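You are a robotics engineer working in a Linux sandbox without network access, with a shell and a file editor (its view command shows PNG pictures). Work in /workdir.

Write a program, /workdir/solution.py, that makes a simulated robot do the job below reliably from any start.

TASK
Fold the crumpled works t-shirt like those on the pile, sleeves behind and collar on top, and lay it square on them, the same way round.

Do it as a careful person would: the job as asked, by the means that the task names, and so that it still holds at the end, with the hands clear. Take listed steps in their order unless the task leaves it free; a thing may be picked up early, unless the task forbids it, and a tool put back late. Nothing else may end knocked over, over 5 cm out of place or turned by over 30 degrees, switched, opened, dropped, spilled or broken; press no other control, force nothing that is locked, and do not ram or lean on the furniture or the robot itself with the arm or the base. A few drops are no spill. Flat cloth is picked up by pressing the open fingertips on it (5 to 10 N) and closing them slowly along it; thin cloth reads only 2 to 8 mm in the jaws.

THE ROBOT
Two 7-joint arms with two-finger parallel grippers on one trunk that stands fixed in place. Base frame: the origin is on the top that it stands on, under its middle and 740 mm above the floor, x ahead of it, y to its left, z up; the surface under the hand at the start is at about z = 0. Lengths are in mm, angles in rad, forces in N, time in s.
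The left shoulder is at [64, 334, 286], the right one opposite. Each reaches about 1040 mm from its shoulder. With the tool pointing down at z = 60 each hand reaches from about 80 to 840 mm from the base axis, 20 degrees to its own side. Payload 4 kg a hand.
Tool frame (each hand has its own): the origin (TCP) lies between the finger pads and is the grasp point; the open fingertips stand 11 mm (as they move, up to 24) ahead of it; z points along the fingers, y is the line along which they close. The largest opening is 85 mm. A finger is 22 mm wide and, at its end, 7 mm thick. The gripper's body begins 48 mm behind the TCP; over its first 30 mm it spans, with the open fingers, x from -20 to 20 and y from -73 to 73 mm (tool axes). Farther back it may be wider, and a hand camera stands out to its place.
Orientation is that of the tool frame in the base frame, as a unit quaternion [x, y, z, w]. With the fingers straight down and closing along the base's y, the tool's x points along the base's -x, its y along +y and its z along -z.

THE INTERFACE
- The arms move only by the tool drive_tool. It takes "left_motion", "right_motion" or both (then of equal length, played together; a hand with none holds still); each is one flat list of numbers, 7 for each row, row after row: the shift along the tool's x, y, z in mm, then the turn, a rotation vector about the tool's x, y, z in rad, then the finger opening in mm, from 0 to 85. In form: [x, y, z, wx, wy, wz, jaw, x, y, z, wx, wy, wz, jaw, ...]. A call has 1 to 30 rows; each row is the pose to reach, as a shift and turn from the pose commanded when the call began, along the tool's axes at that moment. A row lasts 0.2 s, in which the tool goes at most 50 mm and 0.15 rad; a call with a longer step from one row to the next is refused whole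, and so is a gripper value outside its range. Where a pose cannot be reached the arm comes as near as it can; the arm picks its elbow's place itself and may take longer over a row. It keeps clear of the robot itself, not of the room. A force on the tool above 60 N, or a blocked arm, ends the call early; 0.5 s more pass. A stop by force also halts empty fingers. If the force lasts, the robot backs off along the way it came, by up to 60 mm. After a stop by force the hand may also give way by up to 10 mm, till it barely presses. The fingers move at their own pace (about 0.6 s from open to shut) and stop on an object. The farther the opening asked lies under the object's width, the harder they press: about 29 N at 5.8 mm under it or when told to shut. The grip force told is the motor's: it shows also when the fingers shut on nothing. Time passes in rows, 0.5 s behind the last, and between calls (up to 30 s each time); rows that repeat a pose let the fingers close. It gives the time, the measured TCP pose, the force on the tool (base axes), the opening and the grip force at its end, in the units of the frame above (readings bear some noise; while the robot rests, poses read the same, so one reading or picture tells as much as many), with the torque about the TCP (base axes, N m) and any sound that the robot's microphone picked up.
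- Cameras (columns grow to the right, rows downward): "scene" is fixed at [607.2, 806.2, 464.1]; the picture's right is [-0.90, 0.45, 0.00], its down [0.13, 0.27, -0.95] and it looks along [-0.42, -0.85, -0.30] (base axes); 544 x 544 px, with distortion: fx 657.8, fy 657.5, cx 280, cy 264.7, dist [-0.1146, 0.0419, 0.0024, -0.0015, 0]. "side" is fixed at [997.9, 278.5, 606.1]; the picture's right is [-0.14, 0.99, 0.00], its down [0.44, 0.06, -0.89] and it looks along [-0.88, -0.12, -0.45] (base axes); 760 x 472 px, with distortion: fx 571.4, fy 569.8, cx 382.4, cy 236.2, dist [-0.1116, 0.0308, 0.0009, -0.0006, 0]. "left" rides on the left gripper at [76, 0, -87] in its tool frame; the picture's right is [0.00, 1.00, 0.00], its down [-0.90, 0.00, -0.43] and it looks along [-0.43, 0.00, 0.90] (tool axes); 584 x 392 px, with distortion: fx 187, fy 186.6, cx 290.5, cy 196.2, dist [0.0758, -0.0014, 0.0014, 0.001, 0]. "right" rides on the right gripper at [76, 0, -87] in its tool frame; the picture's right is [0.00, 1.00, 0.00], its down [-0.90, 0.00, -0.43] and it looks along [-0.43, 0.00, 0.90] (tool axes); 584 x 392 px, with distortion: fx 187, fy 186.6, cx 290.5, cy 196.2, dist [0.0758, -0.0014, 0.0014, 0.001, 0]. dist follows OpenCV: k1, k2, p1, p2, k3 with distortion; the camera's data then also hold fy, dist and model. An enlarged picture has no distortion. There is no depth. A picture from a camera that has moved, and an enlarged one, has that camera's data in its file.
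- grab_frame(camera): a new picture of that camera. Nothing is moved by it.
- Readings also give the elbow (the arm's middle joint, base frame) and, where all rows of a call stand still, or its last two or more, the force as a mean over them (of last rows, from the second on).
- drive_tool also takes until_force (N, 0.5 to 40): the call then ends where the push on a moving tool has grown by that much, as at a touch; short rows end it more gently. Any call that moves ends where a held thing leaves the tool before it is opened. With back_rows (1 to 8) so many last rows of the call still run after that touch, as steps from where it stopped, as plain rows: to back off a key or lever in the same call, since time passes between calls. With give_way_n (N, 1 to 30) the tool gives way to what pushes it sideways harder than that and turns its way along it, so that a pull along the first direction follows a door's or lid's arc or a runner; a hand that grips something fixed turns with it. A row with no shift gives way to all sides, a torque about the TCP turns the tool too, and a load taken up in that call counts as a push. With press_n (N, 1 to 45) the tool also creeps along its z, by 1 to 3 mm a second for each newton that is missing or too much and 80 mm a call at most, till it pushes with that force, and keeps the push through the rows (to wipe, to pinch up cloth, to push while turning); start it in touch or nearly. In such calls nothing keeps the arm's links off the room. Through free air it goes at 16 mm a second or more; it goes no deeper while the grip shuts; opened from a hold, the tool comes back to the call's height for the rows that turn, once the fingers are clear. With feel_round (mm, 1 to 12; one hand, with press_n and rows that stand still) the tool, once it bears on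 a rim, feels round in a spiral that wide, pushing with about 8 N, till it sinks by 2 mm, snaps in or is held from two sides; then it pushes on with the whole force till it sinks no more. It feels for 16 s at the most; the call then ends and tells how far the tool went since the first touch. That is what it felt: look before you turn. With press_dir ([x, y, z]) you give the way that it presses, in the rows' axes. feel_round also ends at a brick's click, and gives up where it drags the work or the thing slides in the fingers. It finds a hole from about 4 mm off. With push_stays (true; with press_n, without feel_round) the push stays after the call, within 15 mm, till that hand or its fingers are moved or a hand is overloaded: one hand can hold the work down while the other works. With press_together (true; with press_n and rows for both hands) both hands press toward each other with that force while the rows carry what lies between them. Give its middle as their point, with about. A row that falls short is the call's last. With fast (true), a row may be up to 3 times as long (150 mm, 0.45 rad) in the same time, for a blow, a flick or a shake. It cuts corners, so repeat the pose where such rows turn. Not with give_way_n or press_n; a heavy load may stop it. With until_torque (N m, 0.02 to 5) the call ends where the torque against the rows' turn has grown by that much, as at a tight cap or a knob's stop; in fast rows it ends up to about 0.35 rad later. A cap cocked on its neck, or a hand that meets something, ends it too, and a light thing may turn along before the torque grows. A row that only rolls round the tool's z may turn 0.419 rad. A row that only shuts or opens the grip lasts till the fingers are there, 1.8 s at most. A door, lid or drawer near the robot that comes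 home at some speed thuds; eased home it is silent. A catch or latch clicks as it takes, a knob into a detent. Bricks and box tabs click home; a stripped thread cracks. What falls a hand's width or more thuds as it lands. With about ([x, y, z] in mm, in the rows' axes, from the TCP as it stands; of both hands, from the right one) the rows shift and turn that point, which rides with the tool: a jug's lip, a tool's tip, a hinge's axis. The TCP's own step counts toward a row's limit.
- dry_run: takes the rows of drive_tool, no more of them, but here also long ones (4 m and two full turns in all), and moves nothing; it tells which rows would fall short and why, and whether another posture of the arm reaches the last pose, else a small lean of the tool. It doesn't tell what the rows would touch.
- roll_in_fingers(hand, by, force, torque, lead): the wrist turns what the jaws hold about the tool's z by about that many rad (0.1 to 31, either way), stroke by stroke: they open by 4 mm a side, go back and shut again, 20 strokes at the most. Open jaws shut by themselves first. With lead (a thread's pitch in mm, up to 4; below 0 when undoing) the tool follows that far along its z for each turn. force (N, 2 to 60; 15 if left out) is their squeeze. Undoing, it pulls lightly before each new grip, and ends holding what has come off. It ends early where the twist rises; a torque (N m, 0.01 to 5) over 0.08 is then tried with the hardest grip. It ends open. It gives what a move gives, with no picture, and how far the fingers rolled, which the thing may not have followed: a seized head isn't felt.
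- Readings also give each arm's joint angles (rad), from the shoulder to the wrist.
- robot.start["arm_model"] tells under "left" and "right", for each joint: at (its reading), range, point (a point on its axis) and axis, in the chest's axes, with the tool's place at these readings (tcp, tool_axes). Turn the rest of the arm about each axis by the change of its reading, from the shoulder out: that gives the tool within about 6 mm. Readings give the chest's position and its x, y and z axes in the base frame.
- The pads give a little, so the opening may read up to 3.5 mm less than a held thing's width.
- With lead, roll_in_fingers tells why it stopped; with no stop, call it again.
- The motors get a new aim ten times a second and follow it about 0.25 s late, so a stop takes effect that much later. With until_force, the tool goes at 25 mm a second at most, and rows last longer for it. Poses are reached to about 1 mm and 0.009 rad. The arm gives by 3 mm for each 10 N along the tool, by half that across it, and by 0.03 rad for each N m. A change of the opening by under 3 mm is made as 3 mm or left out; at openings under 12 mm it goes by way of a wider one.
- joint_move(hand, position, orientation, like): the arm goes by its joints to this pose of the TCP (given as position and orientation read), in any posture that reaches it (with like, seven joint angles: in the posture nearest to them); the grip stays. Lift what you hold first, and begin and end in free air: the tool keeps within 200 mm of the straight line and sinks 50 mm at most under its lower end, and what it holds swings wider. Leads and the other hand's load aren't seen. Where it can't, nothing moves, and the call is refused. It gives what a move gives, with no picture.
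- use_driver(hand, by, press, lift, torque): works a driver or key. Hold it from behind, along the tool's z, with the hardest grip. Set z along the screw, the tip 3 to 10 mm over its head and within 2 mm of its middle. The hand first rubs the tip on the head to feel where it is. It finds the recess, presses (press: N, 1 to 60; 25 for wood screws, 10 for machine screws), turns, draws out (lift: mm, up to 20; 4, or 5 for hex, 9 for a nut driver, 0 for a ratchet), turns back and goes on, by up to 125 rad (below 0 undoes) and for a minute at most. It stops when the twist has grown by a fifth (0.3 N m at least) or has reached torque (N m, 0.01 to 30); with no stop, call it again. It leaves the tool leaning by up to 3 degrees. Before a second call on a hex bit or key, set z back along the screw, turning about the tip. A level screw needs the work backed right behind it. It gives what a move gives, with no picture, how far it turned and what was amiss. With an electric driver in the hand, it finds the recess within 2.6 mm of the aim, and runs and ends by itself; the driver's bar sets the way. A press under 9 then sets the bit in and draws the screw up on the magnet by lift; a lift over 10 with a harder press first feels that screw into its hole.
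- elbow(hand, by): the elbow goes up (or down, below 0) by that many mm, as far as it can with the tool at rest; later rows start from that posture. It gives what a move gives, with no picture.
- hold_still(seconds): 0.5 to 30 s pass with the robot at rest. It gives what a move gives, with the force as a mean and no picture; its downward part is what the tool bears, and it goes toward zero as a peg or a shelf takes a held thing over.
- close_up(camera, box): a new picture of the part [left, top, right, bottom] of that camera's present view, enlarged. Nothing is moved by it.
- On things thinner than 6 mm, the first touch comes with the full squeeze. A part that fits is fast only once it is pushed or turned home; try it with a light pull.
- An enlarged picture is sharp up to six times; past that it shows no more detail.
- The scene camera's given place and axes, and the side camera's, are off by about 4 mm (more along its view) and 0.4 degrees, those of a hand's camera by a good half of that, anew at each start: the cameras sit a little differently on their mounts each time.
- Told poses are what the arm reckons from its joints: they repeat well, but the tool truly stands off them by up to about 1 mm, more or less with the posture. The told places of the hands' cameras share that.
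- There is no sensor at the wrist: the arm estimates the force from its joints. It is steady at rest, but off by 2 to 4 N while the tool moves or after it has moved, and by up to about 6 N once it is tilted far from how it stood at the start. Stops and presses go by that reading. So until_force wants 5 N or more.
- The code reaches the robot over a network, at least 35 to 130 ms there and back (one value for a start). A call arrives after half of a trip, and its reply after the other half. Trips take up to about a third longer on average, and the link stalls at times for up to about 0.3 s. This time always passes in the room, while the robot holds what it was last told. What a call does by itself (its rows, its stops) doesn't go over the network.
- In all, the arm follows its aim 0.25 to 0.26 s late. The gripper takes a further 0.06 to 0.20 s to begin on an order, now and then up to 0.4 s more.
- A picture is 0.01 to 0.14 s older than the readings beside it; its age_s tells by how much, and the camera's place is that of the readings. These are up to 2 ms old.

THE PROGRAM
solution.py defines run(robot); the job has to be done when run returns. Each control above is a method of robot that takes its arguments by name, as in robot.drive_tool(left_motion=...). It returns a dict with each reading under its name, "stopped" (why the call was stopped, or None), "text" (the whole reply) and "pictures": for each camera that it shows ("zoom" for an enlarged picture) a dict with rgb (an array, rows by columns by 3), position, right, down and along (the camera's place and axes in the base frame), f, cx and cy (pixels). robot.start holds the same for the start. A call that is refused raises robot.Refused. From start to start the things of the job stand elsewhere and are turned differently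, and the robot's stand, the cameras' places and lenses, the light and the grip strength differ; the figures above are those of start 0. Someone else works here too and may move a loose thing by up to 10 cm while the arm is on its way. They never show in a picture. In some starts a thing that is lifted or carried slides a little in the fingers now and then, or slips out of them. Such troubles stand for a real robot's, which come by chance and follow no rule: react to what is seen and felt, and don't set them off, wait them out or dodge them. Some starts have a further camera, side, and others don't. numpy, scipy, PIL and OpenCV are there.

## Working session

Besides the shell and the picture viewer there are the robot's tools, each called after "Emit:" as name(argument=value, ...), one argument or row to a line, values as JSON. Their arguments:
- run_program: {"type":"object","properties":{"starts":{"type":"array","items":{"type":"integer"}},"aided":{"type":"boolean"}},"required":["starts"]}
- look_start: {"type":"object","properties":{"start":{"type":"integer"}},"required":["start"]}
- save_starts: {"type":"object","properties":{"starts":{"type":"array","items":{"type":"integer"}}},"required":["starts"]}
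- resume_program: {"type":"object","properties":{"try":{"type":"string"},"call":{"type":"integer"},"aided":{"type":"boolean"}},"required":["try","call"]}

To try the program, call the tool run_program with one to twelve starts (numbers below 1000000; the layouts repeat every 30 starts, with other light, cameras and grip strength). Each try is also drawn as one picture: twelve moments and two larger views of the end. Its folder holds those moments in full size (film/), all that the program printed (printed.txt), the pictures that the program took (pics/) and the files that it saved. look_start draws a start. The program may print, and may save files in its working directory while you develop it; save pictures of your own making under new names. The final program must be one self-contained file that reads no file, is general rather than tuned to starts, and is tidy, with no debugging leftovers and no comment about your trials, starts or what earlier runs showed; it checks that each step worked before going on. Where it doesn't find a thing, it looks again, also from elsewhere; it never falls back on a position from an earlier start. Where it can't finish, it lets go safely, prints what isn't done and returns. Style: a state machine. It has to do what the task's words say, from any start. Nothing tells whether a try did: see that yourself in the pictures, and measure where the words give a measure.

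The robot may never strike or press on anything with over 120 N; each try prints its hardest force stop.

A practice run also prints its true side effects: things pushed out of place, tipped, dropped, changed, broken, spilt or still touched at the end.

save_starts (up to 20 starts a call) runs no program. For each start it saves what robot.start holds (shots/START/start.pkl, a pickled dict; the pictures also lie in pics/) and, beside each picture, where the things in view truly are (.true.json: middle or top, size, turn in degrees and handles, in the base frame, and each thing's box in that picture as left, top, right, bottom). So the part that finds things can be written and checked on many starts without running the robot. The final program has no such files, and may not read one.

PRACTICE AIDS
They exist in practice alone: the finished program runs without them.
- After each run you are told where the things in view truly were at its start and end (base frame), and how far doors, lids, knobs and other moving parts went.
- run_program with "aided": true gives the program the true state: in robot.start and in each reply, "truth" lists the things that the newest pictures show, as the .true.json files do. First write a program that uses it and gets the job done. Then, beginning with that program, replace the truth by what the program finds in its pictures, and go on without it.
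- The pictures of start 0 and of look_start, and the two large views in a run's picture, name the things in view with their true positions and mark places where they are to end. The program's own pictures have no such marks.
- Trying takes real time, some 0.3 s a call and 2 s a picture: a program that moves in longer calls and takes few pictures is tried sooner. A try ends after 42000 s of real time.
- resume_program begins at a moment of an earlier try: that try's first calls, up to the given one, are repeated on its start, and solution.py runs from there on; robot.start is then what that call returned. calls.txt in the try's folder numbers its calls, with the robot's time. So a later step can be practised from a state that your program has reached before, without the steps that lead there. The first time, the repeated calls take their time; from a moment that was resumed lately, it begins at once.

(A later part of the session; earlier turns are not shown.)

```bash
cd /workdir && wc -l prog/*.py && cat build.sh
```

```text
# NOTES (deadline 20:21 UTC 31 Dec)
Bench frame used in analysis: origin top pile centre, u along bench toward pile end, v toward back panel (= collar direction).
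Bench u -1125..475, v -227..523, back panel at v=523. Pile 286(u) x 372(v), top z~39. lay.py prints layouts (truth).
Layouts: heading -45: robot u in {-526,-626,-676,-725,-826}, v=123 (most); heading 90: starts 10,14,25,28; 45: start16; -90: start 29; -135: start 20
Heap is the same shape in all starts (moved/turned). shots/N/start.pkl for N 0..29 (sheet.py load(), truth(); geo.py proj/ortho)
Sim is VERY slow: ~40-80 s real per sim s while cloth moves (2 s per sim s when it sleeps). run_program blocks. grab_frame reply has no readings.
drive_tool keeps posture (elbow may drift to the mast and rows fall short) -> use joint_move(like=) for posture.
Fold idea: get shoulders -> drape in half (face up, lower half under) -> pinch both ends of side fold line x=143 -> lift -> drape on pile (far flap under).
   302 prog/a_motion.py
   209 prog/b_vision.py
   685 prog/c_job.py
    95 prog/d_debug.py
  1291 prog/dev.py
  1196 prog/final.py
  3778 total
#!/bin/bash
cd /workdir/prog; cat a_motion.py b_vision.py c_job.py > final.py; cat final.py d_debug.py > dev.py
```

```bash
cd /workdir && cat prog/a_motion.py
```

```text
"""Folds the crumpled t-shirt and lays it on the pile of folded ones.

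The shirt is hung from its lowest tip, hand after hand, until the hands have its diagonal; the tip that
then hangs lowest is the other sleeve. Held by both sleeves it is laid out. Lifting it by a fold line and
laying it down again tucks the rest behind: first the lower half, then, on the pile, both sides.
"""
from contextlib import suppress

import cv2
import numpy as np
from scipy import ndimage
from scipy.spatial.transform import Rotation

PI = np.pi
UP = np.array([0.0, 0.0, 1.0])
LEVEL = np.zeros(3)
HANDS = ("left", "right")
SIDE = {"left": 1, "right": -1}


class Mishap(Exception):
    """A step did not give what it should."""


def vec(*values):
    return np.array(values, float)


def length(v):
    return np.linalg.norm(v, axis=-1)


def unit(v):
    return v / (length(v)[..., None] + 1e-9)


def heading(angle):
    return vec(np.cos(angle), np.sin(angle), 0.0)


def bearing(v):
    return float(np.arctan2(v[1], v[0]))


def wrap(angle):
    return (angle + PI) % (2 * PI) - PI


def at_height(p, z):
    return vec(p[0], p[1], z)


def turn(rotation_vector):
    return Rotation.from_rotvec(rotation_vector).as_matrix()


def turn_between(first, second):
    return Rotation.from_matrix(first.T @ second).as_rotvec()


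def other(hand):
    return HANDS[hand == "left"]


def pose(tip, yaw, tilt=LEVEL):
    """A hand's pose: its shut fingertips, the way its camera stands out, and the way its fingers tilt."""
    return np.r_[tip, yaw, tilt]


def gap(a, b, c, d):
    """Distances between the line pieces a-b and c-d."""
    e, f, g = b - a, d - c, a - c
    ee, ef, ff, eg, fg = ((p * q).sum(-1) for p, q in ((e, e), (e, f), (f, f), (e, g), (f, g)))
    s = np.clip((ef * fg - ff * eg) / (ee * ff - ef * ef + 1e-3), 0, 1)
    t = np.clip((ef * s + fg) / (ff + 1e-6), 0, 1)
    s = np.clip((ef * t - eg) / (ee + 1e-6), 0, 1)
    return length(g + s[..., None] * e - t[..., None] * f)


class Site:
    """Level axes on the bench: u to the right of a shirt as one looks at it, v toward its collar."""

    def __init__(self, origin, angle):
        self.origin, self.angle = at_height(origin, 0), angle
        self.u, self.v = heading(angle), heading(angle + PI / 2)

    def at(self, u, v, z=0.0):
        return self.origin + np.multiply.outer(u, self.u) + np.multiply.outer(v, self.v) + np.multiply.outer(z, UP)

    def of(self, p):
        return (p - self.origin) @ self.u, (p - self.origin) @ self.v

    def shifted(self, u, v, angle=0.0):
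        return Site(self.at(u, v), self.angle + angle)


class Arm:
    """The geometry of one arm with its elbow up."""

    UPPER, FORE, HAND, FINGER = 421.0, 314.0, 334.0, 24.0
    LEANS = np.arange(-0.9, 2.2, 0.01)
    RADII = vec(48, 48, 44, 44, 26, 24, 16)

    def __init__(self, model, chest):
        points = np.array(model["point"]) + chest
        self.shoulder = at_height(points[0], points[1][2])
        self.sense = np.sign(model["axis"][0][2])

    def outward(self, p):
        return bearing(p[:3] - self.shoulder)

    def easier_yaw(self, p, yaw):
        """Of the two yaws that give the same closing line, the one that turns the wrist less."""
        return yaw if abs(wrap(yaw - self.outward(p))) < PI / 2 else yaw + PI

    def stance(self, wish):
        """Tilts the hand as little more as the arm needs. Gives the tool's axes, elbow, wrist and strain."""
        tip, yaw = wish[:3], wish[3]
        tilts = wish[4:] + np.outer(self.LEANS, heading(self.outward(tip)))
        angle = length(tilts)[:, None]
        fingers = unit(tilts) * np.sin(angle) - UP * np.cos(angle)
        wrist = tip - self.HAND * fingers
        reach = wrist - self.shoulder
        span, out = length(reach), reach * (1, 1, 0)
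        bend = np.arccos(np.clip((span ** 2 - self.UPPER ** 2 - self.FORE ** 2) / (2 * self.UPPER * self.FORE), -1, 1))
        rise = np.arctan2(length(out), reach[:, 2]) - np.arctan2(self.FORE * np.sin(bend), self.UPPER + self.FORE * np.cos(bend))
        elbow = self.shoulder + self.UPPER * (unit(out) * np.sin(rise)[:, None] + np.outer(np.cos(rise), UP))
        flex = np.arccos(np.clip((unit(wrist - elbow) * fingers).sum(1), -1, 1))
        strain = np.maximum.reduce([(span - np.interp(tip[2], [60, 280], [724, 705])) / 300, bend - 2.42, flex - 1.85,
                                    (130 - out @ heading(self.outward(tip))) / 300, 0 * span])
        i = np.argmin(100 * strain + np.abs(self.LEANS))
        axes = turn(np.cross(tilts[i], UP)) @ np.column_stack([heading(yaw), heading(yaw - PI / 2), -UP])
        return axes, elbow[i], wrist[i], strain[i]

    def links(self, tip, axes, elbow):
        """The ends of the rods, RADII thick, that enclose the arm."""
        x, y, z = axes.T
        wrist, palm = tip - self.HAND * z, tip - 85 * z
        ends = [(at_height(self.shoulder, 0), self.shoulder), (self.shoulder, elbow), (elbow, wrist), (wrist, palm - 45 * z),
                (palm - 45 * y, palm + 45 * y), (palm - 40 * z, palm + 76 * x - 35 * z), (palm, tip - 12 * z)]
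        return np.array(ends).transpose(1, 0, 2)

    def joints(self, wish):
        """Rough joint angles for a pose."""
        axes, elbow, wrist, _ = self.stance(wish)
        out = self.outward(wrist)
        upper, fore, hand = (np.arctan2(d @ heading(out), d[2]) % (2 * PI) for d in (elbow - self.shoulder, wrist - elbow, axes[:, 2]))
        return [float(wrap(q)) for q in (self.sense * out, upper, 0, fore - upper, 0, hand - fore, self.sense * (wish[3] - out))]


class Body:
    """The robot's moves in the base frame."""

    MAST = np.array([[[0, 0, 0], [-90, 0, 105], [-10, 0, 110]], [[0, 0, 60], [75, 0, 105], [-185, 0, 740]]], float)
    MAST_RADII = vec(48, 26, 20)

    def __init__(self, robot):
        self.robot, self.reading = robot, robot.start
        chest = vec(*robot.start["chest position"])
        self.arms = {hand: Arm(robot.start["arm_model"][hand], chest) for hand in HANDS}
        self.jaw = {hand: 85.0 for hand in HANDS}
        self.holding = []

    def tool(self, hand):
        return vec(*self.reading[hand + "_position"]), Rotation.from_quat(self.reading[hand + "_orientation"]).as_matrix()

    def tip(self, hand):
        point, axes = self.tool(hand)
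        return point + Arm.FINGER * axes[:, 2]

    def pose(self, hand):
        tip, axes = self.tip(hand), self.tool(hand)[1]
        tilt = unit(at_height(axes[:, 2], 0)) * np.arccos(np.clip(-axes[2, 2], -1, 1))
        return pose(tip, bearing(turn(np.cross(UP, tilt)) @ axes[:, 0]), tilt)

    def offset(self, hand, shift):
        return self.pose(hand) + pose(shift, 0)

    def has_cloth(self, hand):
        return self.jaw[hand] == 0 and self.reading[hand + "_width"] > 1.0

    def rods(self):
        """Starts, ends and radii of the rods that enclose the robot as it stands."""
        links = [self.arms[h].links(self.tip(h), self.tool(h)[1], vec(*self.reading[h + "_elbow"])) for h in HANDS]
        return (*np.concatenate([*links, self.MAST], axis=1), np.r_[Arm.RADII, Arm.RADII, self.MAST_RADII])

    def drive(self, rows, **options):
        """Plays rows of (fingertip, axes, opening) for each hand, from where the hands stand."""
        motions = {}
        for hand, path in rows.items():
            origin, start = self.tool(hand)
            motions[hand + "_motion"] = [float(x) for tip, axes, jaw in path for x in (
                *(start.T @ (tip - Arm.FINGER * axes[:, 2] - origin)), *turn_between(start, axes), jaw)]
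            self.jaw[hand] = path[-1][2]
        self.reading = self.robot.drive_tool(**motions, **options)

    def rows(self, ways, step):
        """Cuts the hands' ways into rows. Gives them with the number of the leg that each belongs to."""
        def unwound(hand, wish):
            out = self.arms[hand].outward(wish)
            return pose(at_height(wish, max(wish[2], -10 * (self.jaw[hand] == 85))), out + wrap(wish[3] - out), wish[4:])

        stops = {hand: [unwound(hand, wish) for wish in (self.pose(hand), *way)] for hand, way in ways.items()}
        last = {hand: (self.tip(hand), self.tool(hand)[1]) for hand in ways}
        rows, legs = {hand: [] for hand in ways}, []
        for leg in range(max(map(len, ways.values()))):
            fine, cost = {}, np.full(16, 1e-4)
            for hand, way in ways.items():
                wishes = np.linspace(stops[hand][min(leg, len(way))], stops[hand][min(leg + 1, len(way))], 17)[1:]
                fine[hand] = [last[hand]] + [(wish[:3], self.arms[hand].stance(wish)[0]) for wish in wishes]
                last[hand] = fine[hand][-1]
                tips, axes = map(np.array, zip(*fine[hand]))
                turns = Rotation.from_matrix(axes[:-1].transpose(0, 2, 1) @ axes[1:]).magnitude()
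                shifts = length(np.diff(tips - Arm.FINGER * axes[:, :, 2], axis=0))
                cost = np.maximum.reduce([cost, shifts / step, turns / 0.14])
            total = np.r_[0, np.cumsum(cost)]
            for k in np.interp(np.linspace(0, total[-1], int(np.ceil(total[-1])) + 1)[1:], total, np.arange(17)):
                i = min(int(k), 15)
                legs.append(leg)
                for hand, path in fine.items():
                    (tip, axes), (next_tip, next_axes) = path[i:i + 2]
                    rows[hand].append((tip + (next_tip - tip) * (k - i), axes @ turn(turn_between(axes, next_axes) * (k - i)), self.jaw[hand]))
        return rows, legs

    def move(self, ways, step=47.0, jaw=None, rest=0):
        """Takes the hands together through their lists of poses, and checks that what they hold comes along."""
        self.jaw.update({hand: float(jaw) for hand in ways if jaw is not None and hand not in self.holding})
        setbacks = 0
        while True:
            rows, legs = self.rows(ways, step)
            self.drive({hand: (path + path[-1:] * rest)[:30] for hand, path in rows.items()})
            self.check_holds()
            misses = np.max([[length(tip - self.tip(hand)) for tip, _, _ in path[:30]] for hand, path in rows.items()], axis=0)
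            stuck = self.reading["stopped"] or misses[-1] > 14
            if not stuck and len(legs) <= 30:
                return
            setbacks += bool(stuck)
            if setbacks > 2:
                raise Mishap(f"the hands did not get there ({self.reading['stopped']})")
            if stuck:
                self.raise_elbows(ways)
            leg = legs[min(np.argmin(misses) + 1, len(legs) - 1)] if stuck else legs[30]
            ways = {hand: way[min(leg, len(way) - 1):] for hand, way in ways.items()}

    def feel(self, ways, force):
        """Moves slowly until something resists; tells whether anything did."""
        self.drive({hand: path[:30] for hand, path in self.rows(ways, 20.0)[0].items()}, until_force=force)
        self.check_holds()
        return bool(self.reading["stopped"])

    def swing(self, hand, wish):
        """Goes by the joints, which leaves the elbow up."""
        arm = self.arms[hand]
        axes = arm.stance(wish)[0]
        try:
            self.reading = self.robot.joint_move(
                hand=hand, position=(wish[:3] - Arm.FINGER * axes[:, 2]).tolist(), like=arm.joints(wish),
                orientation=Rotation.from_matrix(axes).as_quat().tolist())
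        except self.robot.Refused:
            self.move({hand: [wish]})

    def raise_elbows(self, hands=HANDS, slack=False):
        """Mends the posture of arms that have drifted away from elbow up; by the joints only where no cloth is taut."""
        for hand in hands:
            arm, now = self.arms[hand], self.pose(hand)
            astray = arm.stance(now)[1] - self.reading[hand + "_elbow"]
            drift = np.abs(vec(*self.reading[hand + "_joint angles"]) - arm.joints(now))[:3].max()
            if drift > 0.65 and now[2] > 240 and (slack or hand not in self.holding):
                self.swing(hand, now)
            elif length(astray) > (30 if drift > 0.5 else 80):
                with suppress(self.robot.Refused):
                    self.reading = self.robot.elbow(hand=hand, by=float(max(astray[2], 0) + 15))

    def set_jaws(self, hands, openings, **options):
        self.drive({hand: [(self.tip(hand), self.tool(hand)[1], float(jaw)) for jaw in openings] for hand in hands}, **options)

    def pinch(self, spots, jaw):
        """Comes down on lying cloth, presses and shuts. If a hand gets none, all of these let go again."""
        self.move({hand: [spot + pose(110 * UP, 0), spot + pose(10 * UP, 0)] for hand, spot in spots.items()}, jaw=jaw)
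        self.set_jaws(spots, [jaw] * 6, press_n=7)
        self.set_jaws(spots, [0.7 * jaw, 0.4 * jaw, 0], press_n=7)
        if self.reading["stopped"]:
            self.set_jaws(spots, [0, 0], press_n=7)
        if all(map(self.has_cloth, spots)):
            self.holding += spots
            return True
        self.set_jaws(spots, [jaw])
        self.move({hand: [self.offset(hand, 120 * UP)] for hand in spots})
        return False

    def let_go(self, hands, jaw=50):
        self.holding = [hand for hand in self.holding if hand not in hands]
        self.set_jaws(hands, [jaw])

    def check_holds(self):
        kept = [hand for hand in self.holding if self.has_cloth(hand)]
        if kept != self.holding:
            self.holding = kept
            raise Mishap("the cloth slipped out of the fingers")

    def view(self, camera):
        return View(self.robot.grab_frame(camera=camera)["pictures"][camera], self, camera)
```

```bash
cd /workdir && cat prog/b_vision.py
```

```text
class View:
    """A picture, read at points of the room."""

    def __init__(self, picture, body, camera):
        self.picture, self.place = picture, vec(*picture["position"])
        self.rgb = cv2.GaussianBlur(picture["rgb"].astype("f4"), (0, 0), 0.6)
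        self.free = np.full(self.rgb.shape[:2], 1e6, "f4")   # how far each pixel sees before it meets the robot
        balls = []
        for i, (start, end, radius) in enumerate(zip(*body.rods())):
            if camera not in HANDS or i // len(Arm.RADII) != HANDS.index(camera) or i % len(Arm.RADII) < 2:
                centres = np.linspace(start, end, int(length(end - start) / 20) + 2)
                balls += [(depth, column, row, radius + 8) for column, row, depth in zip(*self.project(centres))]
        for depth, column, row, radius in sorted(balls, reverse=True):
            if column != -9 and depth > radius:
                cv2.circle(self.free, (int(column), int(row)), int(picture["f"] * radius / depth), float(depth - radius), -1)
        if camera in HANDS:
            rows, columns = np.indices(self.free.shape)
            x, y = np.abs(columns - picture["cx"]) / picture["f"], (rows - picture["cy"]) / picture["f"]
            self.free[(y > 0.14) & ((x > 0.3) | (y > 0.62) | (body.jaw[camera] < 80))] = 0

    def project(self, points):
        picture = self.picture
        x, y, depth = ((points - self.place) @ vec(*picture[axis]) for axis in ("right", "down", "along"))
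        depth = np.maximum(depth, 1e-3)
        x, y = x / depth, y / depth
        r2 = np.minimum(x * x + y * y, 9)
        k1, k2, p1, p2, k3 = picture.get("dist", (0,) * 5)
        radial = 1 + r2 * (k1 + r2 * (k2 + r2 * k3))
        column = picture["f"] * (x * radial + 2 * p1 * x * y + p2 * (r2 + 2 * x * x)) + picture["cx"]
        row = picture.get("fy", picture["f"]) * (y * radial + p1 * (r2 + 2 * y * y) + 2 * p2 * x * y) + picture["cy"]
        return np.where(r2 < 6, column, -9).astype("f4"), np.where(r2 < 6, row, -9).astype("f4"), depth

    def inside(self, points):
        """How far points lie inside the field of view."""
        column, row, depth = self.project(points)
        rows, columns = self.free.shape
        return np.minimum.reduce([column, columns - column, row, rows - row]) * depth / self.picture["f"]

    def read(self, points):
        """The colours at a grid of points, and which of them are in sight."""
        column, row, depth = self.project(points)
        free = cv2.remap(self.free, column, row, cv2.INTER_NEAREST, borderValue=0)
        return cv2.remap(self.rgb, column, row, cv2.INTER_LINEAR, borderMode=cv2.BORDER_REPLICATE), free > depth


def is_blue(rgb):
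    red, green, blue = np.moveaxis(rgb, -1, 0)
    return ((blue - red) / (blue + red + 12) > 0.17) & (blue > 1.08 * green)


class Map:
    """What some views show on a level grid over a site."""

    def __init__(self, views, site, u_range, v_range, pitch=2.0, height=6.0):
        self.site, self.pitch = site, pitch
        self.u, self.v = np.meshgrid(*(np.arange(low, high + 1.0, pitch) for low, high in (u_range, v_range)))
        self.points = site.at(self.u, self.v, height(site.at(self.u, self.v)) if callable(height) else height)
        colours, seen = map(np.array, zip(*(view.read(self.points) for view in views)))
        count = np.maximum(seen.sum(0), 1)
        self.seen = seen.any(0)
        self.rgb = (colours * seen[..., None]).sum(0) / count[..., None]
        self.blue = ndimage.binary_opening((is_blue(colours) & seen).sum(0) > 0.6 * count)
        self.cloth = ndimage.binary_fill_holes(ndimage.binary_closing(self.blue, iterations=2) | self.blue)
        self.bare = self.seen & ~self.cloth

    def largest(self, mask, least_area=0.0):
        labels, count = ndimage.label(mask)
        areas = np.bincount(labels.ravel())[1:] * self.pitch ** 2
        if count == 0 or areas.max() < least_area:
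            return None
        return labels == 1 + np.argmax(areas)

    def creases(self, mask):
        """How much darker than their surroundings the darkest lines within the mask are."""
        brightness = np.log(self.rgb[..., 2] + 8)
        return np.percentile((cv2.GaussianBlur(brightness, (0, 0), 6) - cv2.GaussianBlur(brightness, (0, 0), 1.2))[mask], 99)

    def outmost(self, mask, way):
        """The middle of the mask's end in that direction, and the way from there into the cloth."""
        points = self.points[mask]
        reach = points @ way
        end = points[reach > reach.max() - 5].mean(0)
        return at_height(end, 0), unit(at_height(points[length(points - end) < 55].mean(0) - end - way, 0))


class Pile:
    """The folded shirts: a rectangle with sloping shoulders and a collar."""

    def __init__(self, site, width=280.0, long=362.0, top=38.0):
        self.site, self.width, self.long, self.top = site, width, long, top

    def outside(self, points):
        """How far points lie outside the pile's rectangle; below 0 inside it."""
        u, v = self.site.of(points)
        u, v = np.abs(u) - self.width / 2, np.abs(v) - self.long / 2
        return np.hypot(np.maximum(u, 0), np.maximum(v, 0)) + np.minimum(np.maximum(u, v), 0)

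    def off_sight(self, eye, points):
        """How far the lines of sight through these points pass from the pile."""
        rays = (points - eye) / np.maximum(eye[2] - points[..., 2:], 1)
        return np.minimum(*(self.outside(eye + rays * (eye[2] - z)) for z in (0, self.top)))

    def shifted(self, u, v):
        return Pile(self.site.shifted(u, v), self.width, self.long, self.top)

    def surface(self, points):
        """The height of cloth that is draped over the pile."""
        return 6 + self.top * np.clip(1 - self.outside(points) / 50, 0, 1)

    def outline(self):
        u, v = self.width / 2, self.long / 2
        half = [(u, -v), (u, v - 35), (0.52 * u, v), (0.3 * u, v - 14)]
        return self.site.at(*np.array(half + [(-a, b) for a, b in half[::-1]]).T)

    def rim(self, offset):
        """Evenly spaced points all round the outline, that far outside it."""
        corners = self.outline()
        return np.vstack([np.linspace(a, b, int(length(b - a) / 10) + 2)[1:-1] + offset * np.cross(unit(b - a), UP)
                          for a, b in zip(corners, np.roll(corners, -1, axis=0))])

    @staticmethod
    def search(views):
        """The place in these views that looks most like the pile, or None."""
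        chart = Map(views, Site(LEVEL, 0.0), (-700, 1100), (-1000, 1000), 8.0, 30.0)
        evidence = chart.cloth.astype("f4") - chart.bare
        u, v = np.meshgrid(*[np.arange(-256, 257, 8.0)] * 2)
        best = (0.72, None)
        for angle in np.arange(0, PI, PI / 24):
            outside = Pile(Site(LEVEL, angle)).outside(np.dstack([u, v, 0 * u]))
            inner, ring = (outside < -8) & (outside > -50), (outside > 14) & (outside < 45)
            scores = cv2.filter2D(evidence, -1, (inner / inner.sum() - ring / ring.sum()).astype("f4") / 2, borderType=cv2.BORDER_CONSTANT)
            if scores.max() > best[0]:
                best = (scores.max(), Pile(Site(chart.points.reshape(-1, 3)[scores.argmax()], angle)))
        return best[1]

    def refit(self, view, either_way=False):
        """Fits the outline to a view from above; gives the fitted pile, or None if it does not show."""
        chart = Map([view], self.site, (-300, 300), (-330, 330), 2.0, self.top - 6)
        evidence = cv2.GaussianBlur(chart.cloth.astype("f4") - chart.bare, (0, 0), 1.5)

        def shaped(values):
            return Pile(self.site.shifted(values[0], values[1], values[2] / 200), *values[3:], self.top)

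        def score(values):
            u, v = self.site.of(np.stack([shaped(values).rim(offset) for offset in (-9, -1)]))
            inner, outer = ndimage.map_coordinates(evidence, [(v + 330) / 2, (u + 300) / 2], order=1).mean(1)
            return (inner - outer) / 2

        blob = chart.largest(ndimage.binary_opening(chart.cloth & (self.outside(chart.points) < 60), iterations=8), 50000)
        if blob is None:
            return None
        (u, v), sides, degrees = cv2.minAreaRect(np.c_[chart.u[blob], chart.v[blob]].astype("f4"))
        rough, fits = vec(u, v, 50 * wrap(4 * np.radians(degrees)), self.width, self.long), []
        for half_turns in range(1 + either_way):
            values = rough + (0, 0, 200 * PI * half_turns, 0, 0)
            for size in (6, 6, 3, 3, 1.5, 1.5, 0.7):
                for change in size * np.eye(5):
                    values = max((values, values + change, values - change), key=score)
            fits.append(values)
        values = max(fits, key=score)
        if score(values) > 0.45:
            return shaped(values)
        return shaped(rough) if not either_way and np.abs(sorted(sides) - rough[3:]).max() < 80 else None


class Logo:
    """The print on the shirts' front, as it shows on the pile."""

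    U_RANGE, V_RANGE, SEARCH = vec(-110, 110), vec(-80, 50), vec(-60, 60)

    def __init__(self, view, pile):
        self.pattern = Map([view], pile.site, self.U_RANGE, self.V_RANGE, height=pile.top).rgb[..., 0].astype("f4")

    def find(self, view, site, height):
        """The site of a folded shirt that would have its print where the view shows one, or None."""
        best = (0.5, None)
        for angle in np.arange(-0.24, 0.25, 0.02):
            chart = Map([view], site.shifted(0, 0, angle), self.U_RANGE + self.SEARCH, self.V_RANGE + self.SEARCH, height=height)
            scores = cv2.matchTemplate(chart.rgb[..., 0].astype("f4"), self.pattern, cv2.TM_CCOEFF_NORMED)
            if scores.max() > best[0]:
                v, u = self.SEARCH[0] + chart.pitch * vec(*np.unravel_index(scores.argmax(), scores.shape))
                best = (scores.max(), chart.site.shifted(u, v))
        return best[1]


class Bench:
    """The bench's front edge and its back panel, which run along the pile's u axis."""

    PANEL_HEIGHT = 470.0

    def __init__(self, view, pile):
        self.site = pile.site
        chart = Map([view], self.site, (-200, 200), (-700, 900), 6.0, 0.0)
        tint = np.log((chart.rgb[..., :1] + 4) / (chart.rgb[..., 1:] + 4))
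        bare = chart.seen & ~ndimage.binary_dilation(chart.cloth, iterations=3)
        usual = np.median(tint[bare & (np.abs(chart.v - pile.long / 2) < 150)], axis=0)
        strange = (bare & (length(tint - usual) > 0.1)).sum(1) > 0.6 * bare.sum(1) - ~chart.seen.any(1)
        v = chart.v[:, 0]
        self.front = max(v[strange & (v < -pile.long / 2)], default=v[0]) + 3
        self.back = min(v[strange & (v > pile.long / 2 + 60)], default=v[-1]) - 3

    def inside(self, points):
        v = self.site.of(points)[1]
        return np.minimum(v - self.front, self.back - 30 - v)

    def off_panel(self, points):
        return np.maximum(self.back - 30 - self.site.of(points)[1], points[..., 2] - self.PANEL_HEIGHT)
```

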